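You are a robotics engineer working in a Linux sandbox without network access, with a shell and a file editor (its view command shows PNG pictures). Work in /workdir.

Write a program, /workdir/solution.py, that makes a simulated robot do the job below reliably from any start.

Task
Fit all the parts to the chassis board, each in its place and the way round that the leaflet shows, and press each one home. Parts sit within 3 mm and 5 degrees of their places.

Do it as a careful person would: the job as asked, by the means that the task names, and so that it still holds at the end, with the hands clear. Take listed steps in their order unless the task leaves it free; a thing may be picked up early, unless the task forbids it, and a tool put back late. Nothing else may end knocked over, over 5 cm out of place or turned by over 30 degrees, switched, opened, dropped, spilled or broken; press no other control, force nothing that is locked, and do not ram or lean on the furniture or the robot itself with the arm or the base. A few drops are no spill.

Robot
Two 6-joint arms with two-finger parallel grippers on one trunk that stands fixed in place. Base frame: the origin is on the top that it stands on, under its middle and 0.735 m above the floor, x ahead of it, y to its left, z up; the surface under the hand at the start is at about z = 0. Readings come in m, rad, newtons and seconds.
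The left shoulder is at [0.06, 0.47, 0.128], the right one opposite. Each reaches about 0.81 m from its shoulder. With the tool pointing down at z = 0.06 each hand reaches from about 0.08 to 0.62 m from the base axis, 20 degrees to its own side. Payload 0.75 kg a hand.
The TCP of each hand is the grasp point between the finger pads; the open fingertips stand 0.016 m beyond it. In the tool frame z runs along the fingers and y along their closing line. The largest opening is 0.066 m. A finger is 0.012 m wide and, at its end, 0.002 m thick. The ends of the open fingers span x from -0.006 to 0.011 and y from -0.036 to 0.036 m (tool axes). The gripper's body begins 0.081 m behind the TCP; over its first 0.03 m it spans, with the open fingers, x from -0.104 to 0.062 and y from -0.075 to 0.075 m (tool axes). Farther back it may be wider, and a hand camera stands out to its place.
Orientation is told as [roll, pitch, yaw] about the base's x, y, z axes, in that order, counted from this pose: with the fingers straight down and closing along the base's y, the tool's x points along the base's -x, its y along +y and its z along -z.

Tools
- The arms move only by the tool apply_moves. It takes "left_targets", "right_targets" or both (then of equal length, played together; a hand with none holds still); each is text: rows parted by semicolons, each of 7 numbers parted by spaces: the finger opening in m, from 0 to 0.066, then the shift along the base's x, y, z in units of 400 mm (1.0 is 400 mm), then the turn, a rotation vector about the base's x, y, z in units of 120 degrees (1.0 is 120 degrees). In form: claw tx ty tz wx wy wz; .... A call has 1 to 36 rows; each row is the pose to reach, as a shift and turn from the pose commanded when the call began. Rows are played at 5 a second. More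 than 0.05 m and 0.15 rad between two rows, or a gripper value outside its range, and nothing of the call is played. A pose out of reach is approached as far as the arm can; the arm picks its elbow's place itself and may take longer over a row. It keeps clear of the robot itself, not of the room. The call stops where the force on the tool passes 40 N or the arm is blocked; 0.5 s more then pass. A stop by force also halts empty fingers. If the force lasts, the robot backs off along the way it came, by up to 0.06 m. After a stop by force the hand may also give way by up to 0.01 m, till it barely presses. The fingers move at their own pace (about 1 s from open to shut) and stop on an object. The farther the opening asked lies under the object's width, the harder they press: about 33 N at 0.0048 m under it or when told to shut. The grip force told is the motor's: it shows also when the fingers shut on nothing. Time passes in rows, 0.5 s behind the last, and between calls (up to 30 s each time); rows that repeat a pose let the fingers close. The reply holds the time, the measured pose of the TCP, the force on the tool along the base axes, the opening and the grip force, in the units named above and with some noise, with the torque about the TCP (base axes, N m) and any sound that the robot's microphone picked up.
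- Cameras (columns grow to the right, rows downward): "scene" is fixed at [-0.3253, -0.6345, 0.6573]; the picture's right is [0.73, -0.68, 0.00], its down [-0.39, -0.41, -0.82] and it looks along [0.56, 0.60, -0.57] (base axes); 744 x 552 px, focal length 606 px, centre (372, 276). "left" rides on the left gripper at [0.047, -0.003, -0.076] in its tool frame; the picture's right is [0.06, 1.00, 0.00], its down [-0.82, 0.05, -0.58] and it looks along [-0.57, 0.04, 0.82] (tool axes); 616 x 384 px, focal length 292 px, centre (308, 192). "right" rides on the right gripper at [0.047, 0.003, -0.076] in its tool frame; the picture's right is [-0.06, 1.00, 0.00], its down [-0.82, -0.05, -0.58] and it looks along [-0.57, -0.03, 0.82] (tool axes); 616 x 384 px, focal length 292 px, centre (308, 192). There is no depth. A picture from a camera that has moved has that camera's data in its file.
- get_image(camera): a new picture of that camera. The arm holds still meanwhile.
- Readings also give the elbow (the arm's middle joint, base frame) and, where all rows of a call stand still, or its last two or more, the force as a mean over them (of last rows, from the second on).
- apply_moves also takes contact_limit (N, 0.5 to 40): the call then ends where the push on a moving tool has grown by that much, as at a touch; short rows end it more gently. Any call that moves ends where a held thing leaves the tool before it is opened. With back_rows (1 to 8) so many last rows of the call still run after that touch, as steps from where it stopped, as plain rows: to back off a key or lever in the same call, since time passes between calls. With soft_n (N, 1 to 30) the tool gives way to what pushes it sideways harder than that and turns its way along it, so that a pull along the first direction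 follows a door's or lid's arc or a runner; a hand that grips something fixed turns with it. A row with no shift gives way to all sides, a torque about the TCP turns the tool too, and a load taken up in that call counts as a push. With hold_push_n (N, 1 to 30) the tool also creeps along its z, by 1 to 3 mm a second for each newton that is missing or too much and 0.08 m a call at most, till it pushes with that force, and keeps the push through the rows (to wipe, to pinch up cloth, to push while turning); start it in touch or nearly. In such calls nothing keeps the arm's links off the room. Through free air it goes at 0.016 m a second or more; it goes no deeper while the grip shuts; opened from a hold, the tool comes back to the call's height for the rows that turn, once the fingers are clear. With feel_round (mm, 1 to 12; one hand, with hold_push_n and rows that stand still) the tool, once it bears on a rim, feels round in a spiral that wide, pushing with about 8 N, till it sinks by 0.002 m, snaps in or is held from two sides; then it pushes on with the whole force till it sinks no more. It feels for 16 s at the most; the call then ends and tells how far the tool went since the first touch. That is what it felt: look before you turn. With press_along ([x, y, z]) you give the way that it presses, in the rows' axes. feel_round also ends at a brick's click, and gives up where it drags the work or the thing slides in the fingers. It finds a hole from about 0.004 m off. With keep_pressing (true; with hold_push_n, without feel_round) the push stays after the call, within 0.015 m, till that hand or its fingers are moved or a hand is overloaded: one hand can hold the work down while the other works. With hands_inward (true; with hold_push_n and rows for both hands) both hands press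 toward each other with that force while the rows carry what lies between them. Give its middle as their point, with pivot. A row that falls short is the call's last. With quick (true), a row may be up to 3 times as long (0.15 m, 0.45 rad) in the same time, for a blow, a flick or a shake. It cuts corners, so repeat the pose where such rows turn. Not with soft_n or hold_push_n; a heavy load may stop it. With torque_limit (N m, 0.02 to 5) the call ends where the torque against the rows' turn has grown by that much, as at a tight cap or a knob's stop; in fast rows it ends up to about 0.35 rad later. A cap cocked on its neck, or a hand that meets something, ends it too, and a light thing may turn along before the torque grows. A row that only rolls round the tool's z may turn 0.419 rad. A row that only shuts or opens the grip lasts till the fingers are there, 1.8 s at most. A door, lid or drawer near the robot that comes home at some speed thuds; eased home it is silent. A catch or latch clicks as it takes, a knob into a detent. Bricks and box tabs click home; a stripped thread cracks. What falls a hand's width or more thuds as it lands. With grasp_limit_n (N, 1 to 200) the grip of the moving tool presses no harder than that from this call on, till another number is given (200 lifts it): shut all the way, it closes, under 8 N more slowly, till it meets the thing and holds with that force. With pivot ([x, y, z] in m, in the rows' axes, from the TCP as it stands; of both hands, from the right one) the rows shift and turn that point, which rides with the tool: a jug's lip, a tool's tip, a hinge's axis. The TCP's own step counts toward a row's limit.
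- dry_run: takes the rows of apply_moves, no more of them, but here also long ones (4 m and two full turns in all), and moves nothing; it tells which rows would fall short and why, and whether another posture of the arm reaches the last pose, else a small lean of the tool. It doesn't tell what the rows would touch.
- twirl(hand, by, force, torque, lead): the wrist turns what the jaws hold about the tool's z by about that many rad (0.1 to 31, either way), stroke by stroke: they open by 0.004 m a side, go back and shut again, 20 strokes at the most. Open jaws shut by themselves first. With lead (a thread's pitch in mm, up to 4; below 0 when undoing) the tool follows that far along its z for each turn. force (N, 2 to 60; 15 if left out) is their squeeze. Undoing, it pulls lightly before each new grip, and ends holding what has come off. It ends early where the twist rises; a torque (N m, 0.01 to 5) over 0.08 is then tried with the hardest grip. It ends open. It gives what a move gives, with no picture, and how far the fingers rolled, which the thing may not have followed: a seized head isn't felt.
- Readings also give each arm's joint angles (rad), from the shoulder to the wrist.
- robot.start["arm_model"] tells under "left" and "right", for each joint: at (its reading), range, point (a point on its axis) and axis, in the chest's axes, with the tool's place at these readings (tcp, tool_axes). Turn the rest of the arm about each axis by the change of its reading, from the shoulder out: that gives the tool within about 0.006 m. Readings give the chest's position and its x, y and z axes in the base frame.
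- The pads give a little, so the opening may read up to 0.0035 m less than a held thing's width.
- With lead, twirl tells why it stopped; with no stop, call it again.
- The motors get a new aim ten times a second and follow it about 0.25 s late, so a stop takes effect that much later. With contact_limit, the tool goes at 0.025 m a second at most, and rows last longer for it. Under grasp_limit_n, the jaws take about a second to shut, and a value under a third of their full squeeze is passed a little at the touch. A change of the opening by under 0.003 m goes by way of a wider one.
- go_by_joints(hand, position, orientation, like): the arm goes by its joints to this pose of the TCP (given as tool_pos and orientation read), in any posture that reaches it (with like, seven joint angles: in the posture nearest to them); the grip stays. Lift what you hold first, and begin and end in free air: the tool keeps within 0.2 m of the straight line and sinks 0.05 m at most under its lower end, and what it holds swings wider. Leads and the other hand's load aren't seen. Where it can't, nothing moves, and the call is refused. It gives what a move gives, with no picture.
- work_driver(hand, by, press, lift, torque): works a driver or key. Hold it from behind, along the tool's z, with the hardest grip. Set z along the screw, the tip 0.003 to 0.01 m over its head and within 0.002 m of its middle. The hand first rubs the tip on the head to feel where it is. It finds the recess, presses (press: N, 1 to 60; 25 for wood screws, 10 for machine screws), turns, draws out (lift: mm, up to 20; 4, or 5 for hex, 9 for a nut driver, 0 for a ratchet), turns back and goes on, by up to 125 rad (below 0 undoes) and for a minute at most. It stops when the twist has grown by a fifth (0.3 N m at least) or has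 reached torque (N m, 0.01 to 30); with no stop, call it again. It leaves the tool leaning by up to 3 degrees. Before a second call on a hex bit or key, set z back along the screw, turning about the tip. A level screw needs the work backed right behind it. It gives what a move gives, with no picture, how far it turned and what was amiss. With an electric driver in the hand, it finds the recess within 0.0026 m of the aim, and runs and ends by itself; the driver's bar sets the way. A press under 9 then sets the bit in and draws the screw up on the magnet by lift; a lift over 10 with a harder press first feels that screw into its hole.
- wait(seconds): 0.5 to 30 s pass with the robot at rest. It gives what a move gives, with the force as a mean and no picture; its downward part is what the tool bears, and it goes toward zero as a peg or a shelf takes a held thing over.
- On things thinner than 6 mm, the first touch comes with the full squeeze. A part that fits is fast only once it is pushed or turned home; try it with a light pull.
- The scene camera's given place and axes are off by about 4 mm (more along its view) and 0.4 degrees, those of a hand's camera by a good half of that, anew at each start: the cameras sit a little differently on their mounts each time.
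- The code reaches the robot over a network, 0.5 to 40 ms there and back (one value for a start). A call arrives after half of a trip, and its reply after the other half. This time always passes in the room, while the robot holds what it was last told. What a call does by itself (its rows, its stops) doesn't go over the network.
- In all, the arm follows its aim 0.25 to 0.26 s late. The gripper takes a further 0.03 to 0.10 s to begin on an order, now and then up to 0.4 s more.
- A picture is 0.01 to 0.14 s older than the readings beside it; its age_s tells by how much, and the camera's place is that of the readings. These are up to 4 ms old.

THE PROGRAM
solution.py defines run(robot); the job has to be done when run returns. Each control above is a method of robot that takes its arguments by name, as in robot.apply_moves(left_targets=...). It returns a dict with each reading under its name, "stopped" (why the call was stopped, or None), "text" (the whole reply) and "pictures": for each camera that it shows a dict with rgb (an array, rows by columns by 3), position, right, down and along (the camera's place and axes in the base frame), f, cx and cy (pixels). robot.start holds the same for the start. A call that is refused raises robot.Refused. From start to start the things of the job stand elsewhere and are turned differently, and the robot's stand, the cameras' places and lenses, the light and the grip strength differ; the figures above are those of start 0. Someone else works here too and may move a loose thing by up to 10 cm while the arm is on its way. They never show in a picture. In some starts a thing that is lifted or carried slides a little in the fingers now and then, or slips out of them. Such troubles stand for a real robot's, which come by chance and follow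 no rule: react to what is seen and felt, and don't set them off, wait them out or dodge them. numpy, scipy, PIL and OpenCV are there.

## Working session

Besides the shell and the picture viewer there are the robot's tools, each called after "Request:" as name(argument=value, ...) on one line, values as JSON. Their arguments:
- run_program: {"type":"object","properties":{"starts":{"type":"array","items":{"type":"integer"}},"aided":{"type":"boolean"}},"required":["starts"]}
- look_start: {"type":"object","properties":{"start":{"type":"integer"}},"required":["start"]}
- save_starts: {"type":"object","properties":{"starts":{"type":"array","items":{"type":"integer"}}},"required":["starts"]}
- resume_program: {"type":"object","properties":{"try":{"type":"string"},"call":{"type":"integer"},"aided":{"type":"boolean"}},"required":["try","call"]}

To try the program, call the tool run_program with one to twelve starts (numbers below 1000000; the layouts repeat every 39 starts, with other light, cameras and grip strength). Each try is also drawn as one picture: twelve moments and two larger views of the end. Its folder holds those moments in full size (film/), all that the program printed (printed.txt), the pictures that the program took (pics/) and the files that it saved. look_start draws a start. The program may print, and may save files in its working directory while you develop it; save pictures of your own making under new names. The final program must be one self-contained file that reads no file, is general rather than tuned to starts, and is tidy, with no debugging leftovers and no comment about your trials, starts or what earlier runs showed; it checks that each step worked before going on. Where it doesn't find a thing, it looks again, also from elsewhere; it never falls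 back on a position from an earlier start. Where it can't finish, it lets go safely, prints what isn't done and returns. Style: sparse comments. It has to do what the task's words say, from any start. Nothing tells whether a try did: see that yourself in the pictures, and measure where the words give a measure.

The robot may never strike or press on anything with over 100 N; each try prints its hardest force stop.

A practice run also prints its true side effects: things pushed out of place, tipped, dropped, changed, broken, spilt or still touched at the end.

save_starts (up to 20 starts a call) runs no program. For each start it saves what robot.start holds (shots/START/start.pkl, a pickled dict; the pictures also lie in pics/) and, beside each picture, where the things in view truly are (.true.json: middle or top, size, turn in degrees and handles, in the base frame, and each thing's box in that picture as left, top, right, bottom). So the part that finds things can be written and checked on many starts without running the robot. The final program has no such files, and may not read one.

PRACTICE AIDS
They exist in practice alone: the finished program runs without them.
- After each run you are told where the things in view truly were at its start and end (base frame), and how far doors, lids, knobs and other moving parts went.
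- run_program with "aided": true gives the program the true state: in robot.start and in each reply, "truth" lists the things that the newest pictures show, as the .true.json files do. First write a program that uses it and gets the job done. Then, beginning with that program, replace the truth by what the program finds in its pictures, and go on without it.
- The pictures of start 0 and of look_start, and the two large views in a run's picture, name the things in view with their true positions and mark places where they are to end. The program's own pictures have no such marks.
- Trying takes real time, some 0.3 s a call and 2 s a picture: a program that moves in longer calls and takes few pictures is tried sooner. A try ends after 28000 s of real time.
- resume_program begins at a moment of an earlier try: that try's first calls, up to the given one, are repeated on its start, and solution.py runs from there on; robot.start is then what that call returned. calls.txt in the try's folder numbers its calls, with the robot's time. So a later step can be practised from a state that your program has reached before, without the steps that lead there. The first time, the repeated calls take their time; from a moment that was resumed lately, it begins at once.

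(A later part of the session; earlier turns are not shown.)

```bash
cd /workdir && cat src/70_steps* src/80_job*
```

```text
# ---------------------------------------------------------------- handling a part

FIRM = 1e-6


def grasp(bench, arm, part, T, grip, width, spare):
    """Brings the fingers round the part, after a last look at it, and shuts them."""
    tool, arm.opening = T @ inv(grip), min(OPEN, width + spare)
    bench.reach(arm, arm.joints_for(bench.stand_off(arm, tool, -tool[:3, 2])))
    bench.glide(arm, tool @ shift(-0.028 * UP))
    view = bench.shoot(arm).view(bench.scenery(part), FIRM)
    seen = refine(part, T, [view], (6, 4, 3, 2, 1.5, 1), spread(0.0007, 0.01))
    found, most = evidence(part, seen, view)
    moved = norm(at(seen, part.centre) - at(T, part.centre))
    note('pic', tag='pre', part=part.name, T=seen, cam=view.camera)
    dbg('pre', (at(seen, part.centre) - at(T, part.centre)) / MM, np.degrees(angle_between(seen, T)), 'share', found / most, most)
    if found < (0.12 if part in bench.loose else -0.1) * most or moved > 0.005:
        bench.glide(arm, bench.stand_off(arm, tool, -tool[:3, 2]))
        raise Setback('it is no longer where it was')
    arrived = bench.settle(arm, seen @ inv(grip), 0.9 * MM)
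    if arrived:
        bench.set_opening(arm, 0)
    dbg('width', arm.width / MM, 'for', width / MM)
    if not (arrived and max(EMPTY, width - 0.005) < arm.width < width + 0.004):
        bench.failed_grips[part].append(grip)
        draw_back(bench, arm, max(width, arm.width * arrived), [(part, seen)])
        raise Setback('the fingers did not get hold of it')
    arm.part, arm.grip = part, inv(arm.tool) @ seen


def draw_back(bench, arm, width, things):
    """Opens the fingers and takes the hand away, in the manner that keeps it farthest from everything."""
    things = things + bench.obstacles(arm)

    def room(choice):
        tools = shift(np.arange(0, 0.04, 0.005)[:, None] * choice[1]) @ arm.tool
        gaps = hand_gaps(tools, np.full(len(tools), choice[0]), things).clip(-1, 0.004)
        return gaps.min() + 0.2 * gaps.mean() - (joint_room(arm.joints_for(tools)).min() < 0)

    opening, way = max(itertools.product(width + np.array([5, 7, 10, 14]) * MM, (-arm.tool[:3, 2], UP)), key=room)
    arm.part = None
    bench.set_opening(arm, opening)
    bench.glide(arm, bench.stand_off(arm, arm.tool, way), learn=0)


def stands_on_foam(bench, part, T):
    return part.pinned and abs(T[2, 2]) > 0.9 and FOAM.distance(apply(inv(bench.mat) @ T, part.corners)).min() < 0.002


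def pricks_foam(bench, part, T):
    """Whether the part stands on the foam with a pin outside the foam's pockets."""
    tips = apply(inv(bench.mat) @ T, part.pin_tips)[:, None, :2] / MM
    beside = (abs(tips - np.array(POCKETS)[:, :2]) - np.array(POCKETS)[:, 2:]).max(2).min(1)
    return stands_on_foam(bench, part, T) and beside.max() > 1.5


def foam_support(bench, arm):
    """How well the hand's camera sees the foam lie on the mat."""
    view = bench.shoot(arm).view(bench.scenery() + arm.load(), FIRM)
    pad = min(FOAM_PADS, key=lambda pad: norm(at(bench.mat, pad.centre) - arm.tool[:3, 3]))
    fits = [refine(pad, bench.mat, [view], (12, 8, 5, 3, 2, 1.5)[k:], ON_TABLE) for k in (0, 2)]
    note('pic', tag='foam', part=arm.part.name, T=arm.tool @ arm.grip, cam=view.camera)
    dbg('foam fits', [(log6(inv(bench.mat) @ T) / MM, edge_support(pad, T, [view])) for T in fits])
    return max(edge_support(pad, T, [view])[0] for T in fits)


def tipping_way(bench, arm):
    """Tool poses that tip the held part over its lower edge, along the pockets and toward the foam's middle."""
    part, M = arm.part, inv(bench.mat) @ arm.tool @ arm.grip
    pad = min(FOAM_PADS, key=lambda pad: norm(pad.centre - M[:3, 3]))
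    way = np.sign(pad.centre - M[:3, 3]) * EYE[0]
    body, tips = apply(M, part.corners[part.corners[:, 2] > -MM]), apply(M, part.pin_tips)
    edge = body[np.argmax(body @ (way - 3 * UP))]
    angles = np.linspace(0, min(0.85, np.arctan2(0.006, ((edge - tips) @ way).min()) + 0.1), 18)
    tools = bench.mat @ about(edge, pose(rotation(np.outer(angles, np.cross(UP, way))))) @ M @ inv(arm.grip)
    free = hand_gaps(tools, np.full(len(tools), arm.width), bench.obstacles(arm)) > -MM
    dbg('tipping', angles[-1], free * 1, (joint_room(arm.joints_for(tools)) > -0.03) * 1, 'closing', (inv(bench.mat) @ arm.tool)[:3, 1])
    return list(tools[np.cumprod(free & (joint_room(arm.joints_for(tools)) > -0.03)) > 0])


def draw_pins(bench, arm, lever):
    """Lifts the part a little, after levering its pins out if need be; tells whether the foam stayed down."""
    way, before = [arm.tool] * 3 + (tipping_way(bench, arm) if lever else []), foam_support(bench, arm)
    if lever:
        bench.trace(arm, way + way[-1:] * 3, arm.strain(-7 * UP, arm.grip[:3, 3]))
        dbg('levered', arm.width / MM, np.degrees(angle_between(arm.tool, way[0])), arm.force, foam_support(bench, arm))
    bench.glide(arm, shift(0.016 * UP) @ way[-1], 0.002, 0)
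    after = foam_support(bench, arm)
    dbg('foam', before, after)
    if after > 0.6 * before:
        return True
    bench.glide(arm, way[-1], 0.002, 0)
    bench.trace(arm, way[::-1])
    return False


def pick_up(bench, part, arm, grip, width, spare):
    bench.park(bench.other(arm))
    seen = bench.loose[part]
    grasp(bench, arm, part, seen.T, grip, width, spare)
    bench.sureness[part] = bench.loose.pop(part).lead
    if stands_on_foam(bench, part, seen.T):
        if not any(draw_pins(bench, arm, lever) for lever in (pricks_foam(bench, part, seen.T) and seen.T[2, 2] > 0, True)):
            bench.loose[part] = seen
            bench.failed_grips[part].append(grip)
            draw_back(bench, arm, arm.width + MM, [])
            raise Impasse('it sticks in the foam')
    bench.glide(arm, bench.stand_off(arm, arm.tool, UP), 0.005)


def inspect(bench, arm):
    """Turns the held part in front of the other hand's camera and measures how it sits in the fingers."""
    viewer, part = bench.other(arm), arm.part
    spot, axis, line = np.array([(0.25, -0.03, 0.16), unit((0, -0.75, -0.65)), unit((-0.3, -0.85, 0.44))]) * (1, arm.side, 1)
    tool = pose(facing(axis, 0.0), spot - at(arm.grip, part.centre)[2] * axis)
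    q, (x, y, _) = arm.joints_for(tool), line @ tool[:3, :3]
    rolls = (q[5] + np.arctan2(y, x) + np.radians([40, 140, 220, 320]) + np.pi) % (2 * np.pi) - np.pi
    postures = [np.r_[q[:5], roll] for roll in sorted(rolls.clip(-2.9, 2.9), reverse=bool(arm.q[5] > 0))]
    swept = [thing for T in tool @ pose(turn(2, np.arange(16) * np.pi / 8))
             for thing in hand(T, arm.width) + [(part, T @ arm.grip)]]
    bench.make_room(arm, postures)
    bench.reach(arm, postures[0])
    viewer.opening = OPEN
    stances = viewer.joints_to_look(spot + np.arange(0.125, 0.22, 0.005)[:, None] * line, -line, np.pi / 2)
    bench.reach(viewer, stances[np.argmax(viewer.room(stances, swept) > 0.018)])
    views = []
    for q in postures:
        if views and bench.follow(arm, [arm.q, q]):
            raise Setback('the arm was stopped')
        views.append(bench.shoot(viewer, viewer.squint).view(bench.scenery(), 0.7 * MM).seen_from(arm.tool))
    own = bench.shoot(arm).view(bench.scenery(), 0.2 * MM).seen_from(arm.tool)
    views.append(own)

    def favour(grip):
        gaps = [part.distance(apply(inv(grip) @ T, model.cloud(0.002))).min() for model, T in fingers(pose(), arm.width)]
        misfit = np.maximum(abs(np.array(gaps) / MM + 0.5) - 1.5, 0).sum()
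        return 0.5 * min(bench.sureness[part], 1) * (pose_gap(part, grip, arm.grip) < 0.7) - 0.2 * min(misfit, 4)

    grip, share, lead = recognise(part, views, at(arm.grip, part.centre), 0.012, [arm.grip], favour)
    if share < 0.4 or pose_gap(part, grip, arm.grip) > 0.5:
        for centre in (PAD, at(grip, part.centre)):
            grip, share, lead = recognise(part, views, centre, 0.02, [arm.grip, grip], favour)
    grip, _, shifts = fit_edges(part, grip, views, (1.5, 1, 1), spread(0.01, 0.3))
    viewer.squint = viewer.squint @ shift(0.5 * shifts[:-1].mean(0) * (share > 0.35))
    note('inspect', part=part.name, T=grip, cams=[v.camera for v in views])
    dbg('inspect', arm.name, (at(grip, part.centre) - at(arm.grip, part.centre)) / MM, np.degrees(log6(grip @ inv(arm.grip))[3:]), 'share', share, 'lead', lead, 'squint', viewer.squint[:3, 3] / MM, 'rest', shifts[:-1].std(0) / MM)
    if share < 0.2:
        put_down(bench, arm)
        raise Setback('it cannot be made out in the fingers')
    arm.grip, bench.sureness[part] = grip, lead
    return own


def meeting_pose(bench, giver, grip):
    """A pose of the held part at which the other hand can come and take it with this grip."""
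    taker, n = bench.other(giver), 20000
    R = Rotation.random(n, bench.rng).as_matrix()
    centres = bench.rng.uniform((0.2, -0.12, 0.13), (0.38, 0.12, 0.28), (n, 3))
    poses = pose(R, centres - R @ giver.part.centre)
    costs, ways = 4 * centres[:, 2], {}
    for arm, held in ((giver, giver.grip), (taker, grip)):
        ways[arm] = arm.joints_for(poses[:, None] @ inv(held) @ shift(np.outer((0, -0.03, -0.06), UP)))
        q, room = ways[arm][:, 0], joint_room(ways[arm]).min(1)
        costs += np.where(room > 0.04, 5 * np.maximum(0.25 - room, 0), np.inf)
        costs += 0.2 * q[:, 3] ** 2 + 0.01 * abs((q - arm.q) / JOINT_STEP).max(1)
    order, things = np.argsort(costs)[:min(200, np.isfinite(costs).sum())], bench.scenery() + bench.bounds()
    for k in order:
        if all(arm.room(ways[arm][k], things + other.links(ways[other][k, 0])).min() > 0.024
               for arm, other in ((giver, taker), (taker, giver))):
            dbg('meeting', centres[k], ways[giver][k, 0], ways[taker][k, 0])
            return poses[k]
    raise Setback('the hands cannot meet')


def hand_over(bench, giver, grip, width):
    taker = bench.other(giver)
    q = giver.joints_for(meeting_pose(bench, giver, grip) @ inv(giver.grip))
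    bench.make_room(giver, [q])
    bench.reach(giver, q)
    T = giver.tool @ giver.grip
    spares = np.array([14, 11, 8]) * MM
    gaps = hand_gaps(np.array([T @ inv(grip)] * 3), width + spares, hand(giver.tool, giver.width + 0.002))
    grasp(bench, taker, giver.part, T, grip, width, spares[gaps.clip(-1, 0.003).argmax()])
    draw_back(bench, giver, giver.width + MM, [])


def put_down(bench, arm):
    """Lays the held part on a free, level place."""
    part, n = arm.part, 3000
    bench.park(bench.other(arm))
    R = facing(unit(bench.rng.normal(-UP, 0.5, (n, 3))), bench.rng.uniform(0, 2 * np.pi, n)) @ arm.grip[:3, :3]
    spots = bench.rng.uniform((0.2, 0.18, 0), (0.5, 0.56, 0), (n, 3)) * (1, arm.side, 1)
    ring = spots[:, None] + (part.radius + 0.015) * np.r_[turn(2, np.arange(8) * np.pi / 4)[..., 0], [0 * UP]]
    ground = bench.ground(ring)
    rise = -((part.corners - part.centre) @ R[:, 2].T).min(0)
    tools = pose(R, spots + (ground.max(1) + rise + MM)[:, None] * UP - R @ part.centre) @ inv(arm.grip)
    costs = reach_cost(arm, tools) + tools[:, 2, 2] + 150 * rise + 1000 * np.ptp(ground, axis=1) + 5 * norm(spots - (0.33, 0.3 * arm.side, 0))
    for other in bench.loose.values():
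        costs += 300 * np.maximum(part.radius + other.part.radius + 0.025 - norm((spots - other.centre)[:, :2]), 0)
    order = np.argsort(costs)[:300]
    costs = costs[order] + tightness(hand_gaps(tools[order], np.full(300, arm.width + 0.008), bench.obstacles(arm), 0.01))
    tool = tools[order[costs.argmin()]]
    bench.reach(arm, arm.joints_for(bench.stand_off(arm, tool, UP)))
    bench.glide(arm, tool, 0.004, 0)
    bench.loose[part] = Sighting(part, arm.tool @ arm.grip, CONVINCING, 0)
    draw_back(bench, arm, arm.width + MM, [])


# ---------------------------------------------------------------- the job

@contextmanager
def reporting(bench, part):
    try:
        yield
    except (Setback, bench.robot.Refused) as setback:
        print(f'{part.name}: {setback}')
        dbg('SETBACK', setback)


def plan_for(bench, part, without=None):
    things = [(model, T) for model, T in bench.scenery(part) + bench.bounds() if model is not without]
    return Plan(bench.arms, part, bench.chassis, things, bench.failed_grips[part])


def take(bench, part, shift_others=True):
    """Picks the part up or, if a loose one is in the way of it or of its seat, moves that one."""
    locate(bench, part)
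    plan, seen = plan_for(bench, part), bench.loose[part]
    if is_home(bench, part, seen.T):
        bench.fitted.append(bench.loose.pop(part).part)
        return
    choice = plan.pick(seen.T, across=bench.mat[:3, 1] * pricks_foam(bench, part, seen.T))
    if not choice and shift_others:
        ends = np.array([seen.centre, plan.seats[0][:3, 3]])
        for other in sorted(bench.loose.values(), key=lambda other: norm(other.centre - ends).min())[1:4]:
            if plan_for(bench, part, other.part).pick(seen.T):
                take(bench, other.part, False)
                empty_hands(bench)
                return
    choice = choice or plan.pick_askew(seen.T, bench.rng)
    if not choice:
        raise Impasse('no hand can get at it')
    pick_up(bench, part, *choice)


def clear_ahead(bench):
    """Moves out those parts that would be walled in by the ones that are fitted before them."""
    def can_pick(part, things):
        T = bench.loose[part].T
        return min(pick_costs(arm, grips_of(part), T, 0.008, things).min() for arm in bench.arms) < np.inf

    bare = bench.furniture() + bench.bounds()
    for k, part in enumerate(PARTS):
        earlier = [(other, bench.chassis @ other.seat) for other in PARTS[:k]]
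        for _ in range(3):
            if part not in bench.loose or can_pick(part, bare + earlier) or not can_pick(part, bare):
                break
            with reporting(bench, part):
                dbg('===== ahead', part.name)
                take(bench, part)
                empty_hands(bench)


def carry_on(bench, arm):
    """Does the next thing for a part that is in the hand."""
    own_view, plan = inspect(bench, arm), plan_for(bench, arm.part)
    held = Grips([arm.grip], [arm.width + MM], [plan.grips.cost_like(arm.grip)])
    costs = plan.seating(arm, held)[:, 0]
    _, _, k = plan.onward(arm, held, np.zeros(1), min(40, costs.min() - 1))
    dbg('held cost', held.costs, 'seat', costs, 'pad', at(inv(arm.grip), PAD) / MM, 'up', arm.grip[:3, 2], 'pass', k)
    if k is not None:
        hand_over(bench, arm, plan.grips.poses[k], plan.grips.widths[k])
    elif costs.min() < np.inf:
        insert(bench, arm, plan.seats[costs.argmin()], own_view)
    else:
        put_down(bench, arm)


def empty_hands(bench, but=None):
    for arm in bench.arms:
        if arm.part and arm.part is not but:
            put_down(bench, arm)


def is_home(bench, part, T):
    seats = [bench.chassis @ part.seat @ twin for twin in (pose(), HALF_TURN)[:1 + part.symmetric]]
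    return any(norm(at(T, part.centre) - at(seat, part.centre)) < 0.002 and angle_between(T, seat) < 0.2 for seat in seats)


def check_board(bench):
    """Finds the board anew; a fitted part that does not look right counts as loose until it is seen to be home."""
    targets = apply(bench.chassis, np.array([(x, y, 0.02) for x in (-0.07, 0.06) for y in (-0.055, 0.045)]))
    shots = [look_at(bench, target, 0.15, lambda lines: lines @ (-0.6, 0, 2), 0.04) for target in targets]
    shots = list(filter(None, shots))
    if not shots:
        raise Setback('no camera can get at the board')
    views = [shot.view(bench.scenery()) for shot in shots]
    fits = [refine(PRINT, bench.chassis, views, (18, 12, 8, 5, 3, 2, 1.5)[k:], ON_TABLE) for k in (0, 2, 4)]
    best = max(fits, key=lambda T: edge_support(PRINT, T, views)[0])
    dbg('board', log6(inv(bench.chassis) @ best) / MM, edge_support(PRINT, bench.chassis, views), edge_support(PRINT, best, views))
    if edge_support(PRINT, best, views)[0] > edge_support(PRINT, bench.chassis, views)[0] + 0.1:
        bench.chassis = best
    faults = {}
    for part in bench.fitted:
        views, seat = [shot.view(bench.scenery(part)) for shot in shots], bench.chassis @ part.seat
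        (T, found, most), twin = (assess(part, start, views, (3, 2, 1.5, 1)) for start in (seat, seat @ HALF_TURN))
        dbg('check', part.name, log6(about(-part.centre, inv(seat) @ T)) / MM, found / most, twin[1] / most)
        wrong = found < 0.15 * most or (twin[1] > found + 0.05 * most and not part.symmetric)
        faults[part] = wrong + norm(at(T, part.centre) - at(seat, part.centre))
    count = max(bench.unfastened, sum(fault > 1 for fault in faults.values()))
    for part in sorted(faults, key=faults.get, reverse=True)[:count]:
        bench.fitted.remove(part)
        bench.loose[part] = Sighting(part, bench.chassis @ part.seat, CONVINCING, 0)
    bench.board_in_doubt = False


def fit(bench, part):
    for _ in range(14):
        try:
            if bench.board_in_doubt:
                check_board(bench)
            if part in bench.fitted:
                return
            empty_hands(bench, part)
            holder = next((arm for arm in bench.arms if arm.part), None)
            if holder:
                carry_on(bench, holder)
            else:
                dbg('=====', part.name)
                take(bench, part)
        except (Setback, bench.robot.Refused) as setback:
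            print(f'{part.name}: {setback}')
            dbg('SETBACK', setback)
            if isinstance(setback, Impasse):
                return


def assemble(bench):
    find_bearings(bench)
    note('cal', e=[a.errors for a in bench.arms], ch=bench.chassis, mat=bench.mat, leaflet=bench.leaflet)
    clear_up(bench, scan(bench, near_mat(bench, 0.12)), PARTS)
    note('survey', loose={p.name: (s.T, s.share, s.lead) for p, s in bench.loose.items()})
    turns = dict.fromkeys(PARTS, 0)
    queue = [(part, turn) for step in STEPS for turn in (0, 1) for part in step] + [(part, 2) for part in PARTS]
    for _ in range(2):
        while part := next((p for p, turn in queue if p not in bench.fitted and turns[p] == turn), None):
            turns[part] += 1
            fit(bench, part)
        check_board(bench)


def stand_back(bench):
    for arm in bench.arms * 2:
        bench.park(arm)


def run(robot):
    bench = Bench(robot)
    for stage in (assemble, empty_hands, stand_back):
        try:
            stage(bench)
        except (Setback, Halt, robot.Refused) as reason:
            print(reason)
    missing = [part.name for part in PARTS if part not in bench.fitted]
    print('Not fitted: ' + ', '.join(missing) if missing else 'All parts are fitted.')
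```

```bash
cd /workdir && cat tmp/t26.txt; ls -la tmp/t26* dev/t26*; ps aux | grep python | head; cat dev/t26.py; cat src/40* src/60*
```

```text
-rw-r--r-- 1 agent agent 495 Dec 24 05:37 dev/t26.py
-rw-r--r-- 1 agent agent   0 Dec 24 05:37 tmp/t26.txt
agent     8171  0.0  0.0   4320  2620 ?        S    05:41   0:00 grep python
exec(open('/workdir/dev/replay.py').read())
for d in sorted(glob.glob('/workdir/runs/01[345]_*/log.pkl')):
    run=d.split('/')[-2]
    if os.path.getsize(d)>2.5e8: continue
    b,shots,notes,qs=replay(run); old=b.mat; b.mat=b.leaflet=None
    V=[s.view(b.furniture()) for n,s in shots.items() if n<=b.ncal]; T=find_mat(V,b.chassis)
    print(run,(log6(inv(old)@T)/MM)[[0,1,5]].round(1),'chassis off',norm((T-b.chassis)[:2,3]).round(3),np.round(edge_support(MAT,T,V),2),flush=True); del shots,V


# ---------------------------------------------------------------- chassis, mat and leaflet

CELL = 4 * MM
FLOOR = np.stack(np.meshgrid(np.arange(0, 0.7, CELL), np.arange(-0.7, 0.7, CELL), 0, indexing='ij'), -1)[:, :, 0]
ON_TABLE = (0.01, 0.01, 1e-5, 1e-5, 1e-5, 0.05)


def around(point, radius):
    return norm((FLOOR - point)[..., :2]) < radius


def looks_like(view, name):
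    rivals = sum(likelihood(view.tints, MATERIALS.index(m)) for m in ('unknown', 'wood', 'mat'))
    return cv2.medianBlur(np.uint8(likelihood(view.tints, MATERIALS.index(name)) > rivals), 5)


def from_above(view, image, height):
    points = apply(inv(view.camera), FLOOR + height * UP)
    return sample(np.float32(image), pixels(points)) * view.sees(points)


def match_plan(plan, model, values, yaws, height, region=True):
    """The pose within the region at which the model's footprint best covers the plan."""
    n = int(model.radius / CELL) + 3
    found = []
    for yaw in yaws:
        stamp = np.zeros((2 * n + 1, 2 * n + 1), np.float32)
        for solid in model.solids:
            corners = np.int32(np.rint((solid.corners @ turn(2, yaw).T)[:, 1::-1] / CELL)) + n
            cv2.fillConvexPoly(stamp, cv2.convexHull(corners), values.get(MATERIALS[solid.material], 0))
        fit = np.where(region, cv2.filter2D(plan, -1, stamp, borderType=cv2.BORDER_CONSTANT), -np.inf)
        found.append((fit.max(), pose(turn(2, yaw), FLOOR.reshape(-1, 3)[fit.argmax()] + height * UP)))
    return max(found, key=lambda pair: pair[0])[1]


def find_chassis(view, guess=None):
    """The chassis as this one picture shows it, with the covariance, or None."""
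    mask = looks_like(view, 'pcb')
    plain = copy.copy(view)
    plain.rgb = cv2.GaussianBlur(np.float32(np.dstack([mask] * 3)) * 150 + 50, (0, 0), 1)
    if guess is None:
        guess = match_plan(from_above(view, 2.0 * mask - 1, BOARD_HEIGHT), OUTLINE, {'silk': 1, 'hole': -2},
                           np.arange(0, 2 * np.pi, 0.1), BOARD_HEIGHT)
    for start, lift in itertools.product((guess, guess @ about(OUTLINE.centre, HALF_TURN)), (0, 0.02, -0.02)):
        T = refine(OUTLINE, shift(lift * UP) @ start, [plain], (30, 20, 14, 10, 7, 5, 4), spread(0.02, 0.07))
        T, covariance, _ = fit_edges(PRINT, T, [view], (5, 4, 3, 2, 1.5, 1.5), spread(0.02, 0.07))
        share, length = edge_support(PRINT, T, [view])
        if share > 0.6 and length > 1200:
            return T, covariance
    return None


def find_mat(views, chassis):
    """The mat is known by its two pink foam pads, which have the chassis between them."""
    plan = 0
    for view in views:
        brightness, red, green = np.moveaxis(view.tints, -1, 0)
        pink = cv2.medianBlur(np.uint8((brightness > 4.1) & (abs(red - 0.33) < 0.3) & (green < -0.13)), 5)
        plan = plan + from_above(view, 2.0 * pink - 1, MAT.high[2])
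    yaws = np.arange(-0.3, 0.31, 0.02) - np.pi / 2
    T = match_plan(np.sign(plan), MAT, {'foam': 1}, yaws, 0, around(chassis[:3, 3], 0.15))
    return refine(MAT, T, views, (8, 5, 3, 2, 1.5), ON_TABLE)


def find_leaflet(mat, views):
    fits = [refine(LEAFLET, mat @ shift((0, y, 0)), views, (8, 6, 4, 3, 2, 1.5), ON_TABLE) for y in (0.155, 0.165, 0.175)]
    return max(fits, key=lambda T: np.prod(edge_support(LEAFLET, T, views)))


# ---------------------------------------------------------------- moving and looking

TIME_ALLOWED, KNOCKS_ALLOWED = 5400, 8
JOINT_STEP = np.array([0.065, 0.07, 0.08, 0.13, 0.12, 0.14])
UNSURVEYED = (Model([box('unknown', (0, 700), 700, (0, 66))]), pose())
UNSEEN = [(Model([solid]), pose()) for solid in (
    Solid('unknown', [(x, y, z) for y in (-380, 380) for x, z in ((450, 0), (610, 280), (700, 0))]),
    box('unknown', (690, 900), 900, (0, 900)), *[box('unknown', (180, 900), y, (0, 900)) for y in ((550, 900), (-900, -550))])]


class Setback(Exception):
    """A step did not work out."""


class Impasse(Setback):
    """A step did not work out, and would not if it were tried again at once."""


class Halt(Exception):
    """The work must not go on."""


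class Bench:
    """The two arms and what is known about the things round them."""

    def __init__(self, robot):
        self.robot, self.rng = robot, np.random.default_rng(1)
        self.clock, self.halted = 0, False
        self.arms = [Arm(name, robot.start) for name in ('left', 'right')]
        self.chassis = self.mat = self.leaflet = None
        self.keep_out = [UNSURVEYED]
        self.loose, self.fitted, self.last_seen, self.sounds = {}, [], {}, []
        self.interest, self.board_in_doubt = np.ones(FLOOR.shape[:2]), False
        self.sureness, self.failed_grips = dict.fromkeys(PARTS, 0), {part: [] for part in PARTS}

    def other(self, arm):
        return self.arms[arm is self.arms[0]]

    def furniture(self):
        found = ((CHASSIS, self.chassis), (MAT, self.mat), (LEAFLET, self.leaflet), (TABLE, self.mat))
        return [(model, T) for model, T in found if T is not None] + FIXTURES

    def bounds(self):
        return [BACK] + (UNSEEN if self.mat is None else [(model, self.mat) for model in BEYOND_TABLE])

    def scenery(self, but=None):
        parts = [(s.part, s.T) for s in self.loose.values()] + [(part, self.chassis @ part.seat) for part in self.fitted]
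        return self.furniture() + [(part, T) for part, T in parts if part is not but]

    def obstacles(self, arm, but=None):
        other = self.other(arm)
        return self.scenery(but) + self.keep_out + self.bounds() + other.body() + (other.load() if other.part is not but else [])

    def ground(self, points):
        """The height of the furniture under the points."""
        tops, depth = points.reshape(-1, 3) * (1, 1, 0) + UP, 2
        for model, T in self.furniture():
            for solid in model.solids:
                if solid.material != MATERIALS.index('pocket'):
                    depth = np.minimum(depth, solid.hit(apply(inv(T), tops), -T[2, :3]))
        return 1 - depth.reshape(points.shape[:-1])

    @property
    def unfastened(self):
        """By ear, how many of the fitted parts have come loose."""
        return len(self.fitted) + sum(heard.count('pop') - heard.count('snap') for heard in self.sounds)

    def take_in(self, reply):
        self.clock = reply['t'] - self.robot.start['t']
        self.sounds.append(str(reply.get('heard')))
        self.board_in_doubt |= 'pop' in self.sounds[-1] and self.unfastened > 0
        for arm in self.arms:
            arm.read(reply)
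        if reply['stopped']:
            self.lose_commands()

    def lose_commands(self):
        """After a stop, and after feeling, both arms are commanded to about where they are."""
        for arm in self.arms:
            arm.command, arm.command_known = arm.reading, False

    def check_limits(self):
        late, knocks = self.clock > TIME_ALLOWED, sum(len(arm.snags) for arm in self.arms)
        if not self.halted and (late or knocks > KNOCKS_ALLOWED):
            self.halted = True
            raise Halt('The job takes too long.' if late else 'The arms keep meeting something unseen.')

    def check_loads(self):
        for arm in self.arms:
            if arm.part and arm.width < EMPTY:
                part, arm.part = arm.part, None
                if self.other(arm).part is not part:
                    self.last_seen[part] = at(arm.tool, PAD)
                    raise Setback('it slipped out of the fingers')

    def send(self, arm, commands, **options):
        """Plays joint commands; returns the reason of a stop, if any."""
        poses = list(arm.shoulder @ chain(np.array(commands))[2])
        poses[:1] = straight(arm.command, poses[0], 0.045, 0.145)
        stop = None
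        while poses and not stop:
            start, rows = arm.command, []
            while poses and len(rows) < 36 and angle_between(start, poses[0]) < 2:
                arm.command = poses.pop(0)
                spin = Rotation.from_matrix(arm.command[:3, :3] @ start[:3, :3].T).as_rotvec()
                rows.append((arm.opening, *(arm.command - start)[:3, 3] / 0.4, *spin / np.radians(120)))
            text = '; '.join(' '.join(f'{value:.6f}' for value in row) for row in rows)
            reply = self.robot.apply_moves(**{arm.name + '_targets': text}, **options)
            self.take_in(reply)
            stop = reply['stopped'] or next((key for key in reply if 'out of reach' in key), None)
        if stop or options:
            self.lose_commands()
        if stop:
            self.take_in(self.robot.wait(seconds=1))
        self.check_loads()
        return stop

    def set_opening(self, arm, opening):
        arm.opening = min(opening, OPEN)
        self.send(arm, [arm.commanded_joints])

    def restate(self, arm):
        """Rows count from the commanded pose, so after a stop that is given outright once."""
        q = arm.q - SOFTNESS * gravity_torque(arm.q)
        command = arm.shoulder @ chain(q)[2]
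        try:
            reply = self.robot.go_by_joints(
                hand=arm.name, position=command[:3, 3].tolist(), like=arm.angles,
                orientation=Rotation.from_matrix(command[:3, :3] @ DOWN).as_euler('xyz').tolist())
        except self.robot.Refused:
            dbg('go_by_joints refused', sys.exc_info()[1])
            return
        arm.command, arm.command_known = command, True
        self.take_in(reply)

    def trace(self, arm, tools, strain=0):
        """Leads the tool through the poses; returns the reason of a stop and the way that the joints last went."""
        postures, mark, heading, commands = arm.joints_for(np.array(tools)), arm.q, np.zeros(6), []
        for q in postures:
            heading = np.clip(heading + (q - mark) / 0.002, -1, 1)
            commands.append(arm.command_for(q, heading) + strain)
            mark = q
        return self.send(arm, commands), heading

    def glide(self, arm, goal, pace=0.006, learn=0.5):
        """Moves the tool straight to the goal; in free air it learns from where the joints stop."""
        stop, heading = self.trace(arm, straight(arm.tool, goal, pace, 0.05))
        if not stop:
            miss = (arm.joints_for(goal) - arm.q).clip(-0.008, 0.008)
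            lead = arm.lead + learn * miss * np.array([heading < -0.99, heading > 0.99])
            arm.lead = lead.clip(LEAD - 0.6 * FRICTION - 0.006, LEAD + 0.6 * FRICTION + 0.006)
        return stop

    def relax(self, arm):
        self.send(arm, [arm.command_for(arm.q, np.zeros(6))])

    def settle(self, arm, goal, tolerance, point=PAD):
        """Brings a point of the tool to its goal; gives up where something is in the way."""
        lead, misses = arm.lead, []
        for attempt in range(12):
            if self.glide(arm, goal):
                break
            misses.append(norm((at(arm.tool, point) - at(goal, point)) * (1, 1, 0.6)))
            if misses[-1] < tolerance * (1 + attempt / 8) and angle_between(arm.tool, goal) < 0.015 * (1 + attempt / 8):
                dbg('settled', attempt + 1, np.array(misses) / MM)
                return True
            if attempt > 2 and min(misses) > 0.0025 and misses[-1] > 0.8 * misses[-3]:
                break
        dbg('not settled', np.array(misses) / MM, (at(arm.tool, point) - at(goal, point)) / MM)
        arm.lead, arm.command_known = (lead + LEAD) / 2, False
        return False

    def follow(self, arm, postures):
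        rows = [arm.commanded_joints]
        for a, b in zip(postures, postures[1:]):
            goal = arm.command_for(b, np.sign(b - a))
            for count in itertools.count(2):
                ramp = np.minimum(np.arange(count) + 1, np.arange(count, 0, -1)).clip(0, 3)
                leg = rows[-1] + np.r_[0, ramp.cumsum() / ramp.sum()][:, None] * (goal - rows[-1])
                tools = chain(leg)[2]
                if ((abs(np.diff(leg, axis=0)) <= JOINT_STEP).all() and angle_between(tools[1:], tools[:-1]).max() < 0.14
                        and norm(np.diff(tools[:, :3, 3], axis=0)).max() < 0.04):
                    break
            rows += list(leg[1:])
        return self.send(arm, rows[1:] + rows[-1:])

    def travel(self, arm, goal):
        """Takes the arm to the posture; if something unknown stops it, it goes back and keeps off that place."""
        self.check_limits()
        for _ in range(2):
            if not arm.command_known:
                self.restate(arm)
            postures = arm.route(goal, self.obstacles(arm))
            if postures is None:
                dbg('no route', arm.name, arm.q, goal)
                return False
            if not self.follow(arm, postures):
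                return True
            arm.snags.append(arm.q)
            legs = norm(postures[:-1] - arm.q) + norm(postures[1:] - arm.q) - norm(np.diff(postures, axis=0))
            self.follow(arm, [arm.q, postures[legs.argmin()]])
        return False

    def reach(self, arm, goal):
        if self.travel(arm, goal):
            return
        for each in (arm,) if self.other(arm).part else (self.other(arm), arm):
            if self.park(each) and self.travel(arm, goal):
                return
        raise Setback('there is no free way for the arm')

    def park(self, arm):
        goal = arm.joints_for(pose(DOWN, (0.29, 0.36 * arm.side, 0.2)))
        return abs(goal - arm.q)[:5].max() < 0.05 or self.travel(arm, np.r_[goal[:5], arm.q[5].clip(-2, 2)])

    def make_room(self, arm, postures):
        other = self.other(arm)
        if arm.room(np.array(postures), other.body() + other.load()).min() < 0.02:
            self.park(other)

    def stand_off(self, arm, tool, direction):
        """The nearest pose in that direction from which the hand can travel."""
        tools = shift(np.arange(0.03, 0.11, 0.01)[:, None] * direction) @ tool
        postures = arm.joints_for(tools)
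        room = arm.room(postures, self.obstacles(arm)).clip(-1, 0.022)
        barred = (joint_room(postures) < 0) | (room < np.maximum.accumulate(room).clip(0, 1) - 0.003)
        return tools[np.argmax(room - np.cumsum(barred))]

    def shoot(self, arm, squint=pose()):
        picture = self.robot.get_image(camera=arm.name)['pictures'][arm.name]
        arm.q = arm.joints_of_picture(picture)
        return Shot(np.asarray(picture['rgb']), arm, arm.q, arm.width, self.other(arm).body(), squint)

    def free_choices(self, arm, postures, costs, margin, count, things=None):
        """Indices of the cheapest postures that leave the margin to the things."""
        order = np.flatnonzero(joint_room(postures) > 0.04)
        order, found = order[np.argsort(costs[order])], []
        for k in range(0, len(order), 150):
            batch = order[k:k + 150]
            found += list(batch[arm.room(postures[batch], things or self.obstacles(arm)) > margin])
            if len(found) >= count:
                break
        return np.array(found[:count], int)

    def aim(self, arm, target, distance, preference, size=0.02):
        """Brings the camera to a free place with a clear sight of the target, from a preferred direction."""
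        lines = unit(self.rng.normal(size=(12000, 3)))
        lines = lines[lines[:, 2] > 0.3]
        far = self.rng.uniform(1, 1.7, len(lines))
        eyes = target + lines * (far * distance)[:, None]
        q = arm.joints_to_look(eyes, -lines, self.rng.uniform(0, 2 * np.pi, len(lines)))
        cost = 0.015 * abs((q - arm.q) / JOINT_STEP).max(1) + far - preference(lines)
        order = self.free_choices(arm, q, cost, 0.02, 200)
        spots = target + size * np.r_[EYE, -EYE[:2], [0 * UP]] * 0.6
        eyes = np.repeat(eyes[order], len(spots), 0)
        rays = np.tile(spots, (len(order), 1)) - eyes
        hidden = np.zeros(len(eyes), bool)
        for model, T in self.scenery() + self.other(arm).body():
            if not isinstance(model, Part) or norm(at(T, model.centre) - target) > 0.008:
                for solid in model.solids:
                    hidden |= solid.hit(apply(inv(T), eyes), rays @ T[:3, :3]) < 1
        best = order[np.argsort(cost[order] + 1.5 * hidden.reshape(-1, len(spots)).mean(1))[:4]]
        return any(self.travel(arm, q[k]) for k in best)


class Shot:
    def __init__(self, rgb, arm, q, width, others, squint):
        self.rgb, self.arm, self.q, self.width, self.others, self.squint = rgb, arm, q, width, others, squint

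    @property
    def camera(self):
        return self.arm.tool_at(self.q) @ self.arm.mount @ self.squint

    def view(self, things, slack=0.3 * MM):
        return View(self.rgb, self.camera, things + self.others + fingers(self.arm.tool_at(self.q), self.width), slack)


def find_bearings(bench):
    """Calibrates both arms on the board and finds chassis, mat and leaflet."""
    shots, sightings = [], []
    for arm in bench.arms:
        bench.park(bench.other(arm))
        taken = []
        for attempt in range(26):
            centre = np.array((0.33, 0.04 * arm.side, BOARD_HEIGHT)) if bench.chassis is None else bench.chassis[:3, 3]
            n, sure = 1500, min(len(taken), 4) / 4
            lines = unit(UP + bench.rng.uniform(-1, 1, (n, 3)) * (1, 1, 0) * (0.3 + 0.5 * sure))
            eyes = centre + bench.rng.uniform(-0.03, 0.03, (n, 3)) + lines * bench.rng.uniform(0.28 - 0.09 * sure, 0.3, (n, 1))
            q = arm.joints_to_look(eyes, -lines, bench.rng.uniform(0, 2 * np.pi, n))
            q = q[joint_room(q) > 0.05]
            q = q[arm.room(q, bench.obstacles(arm)) > 0.024]
            novelty = np.min([norm((q - old) * (3, 3, 3, 1, 1.5, 0.5)) for old in taken], 0) if taken else 0
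            if not bench.travel(arm, q[np.argmax(novelty - 0.02 * abs((q - arm.q) / JOINT_STEP).max(1))]):
                continue
            shots.append(bench.shoot(arm))
            view = shots[-1].view([], 1e-6)
            found = find_chassis(view, bench.chassis if len(taken) > 2 else None)
            if found:
                taken.append(arm.q)
                sightings.append((arm, arm.q, inv(view.camera) @ found[0], found[1]))
                if bench.chassis is None:
                    bench.chassis = level(found[0], BOARD_HEIGHT)
                bench.chassis = calibrate(bench.arms, sightings, bench.chassis)
                if len(taken) == 11:
                    break
        if len(taken) < 6:
            raise Setback('the chassis board is not to be seen')
    bench.mat = find_mat([shot.view(bench.furniture()) for shot in shots], bench.chassis)
    bench.leaflet = find_leaflet(bench.mat, [shot.view(bench.furniture()) for shot in shots])
    bench.keep_out = []


def level(T, height):
    return pose(turn(2, np.arctan2(T[1, 0], T[0, 0])), (*T[:2, 3], height))
```

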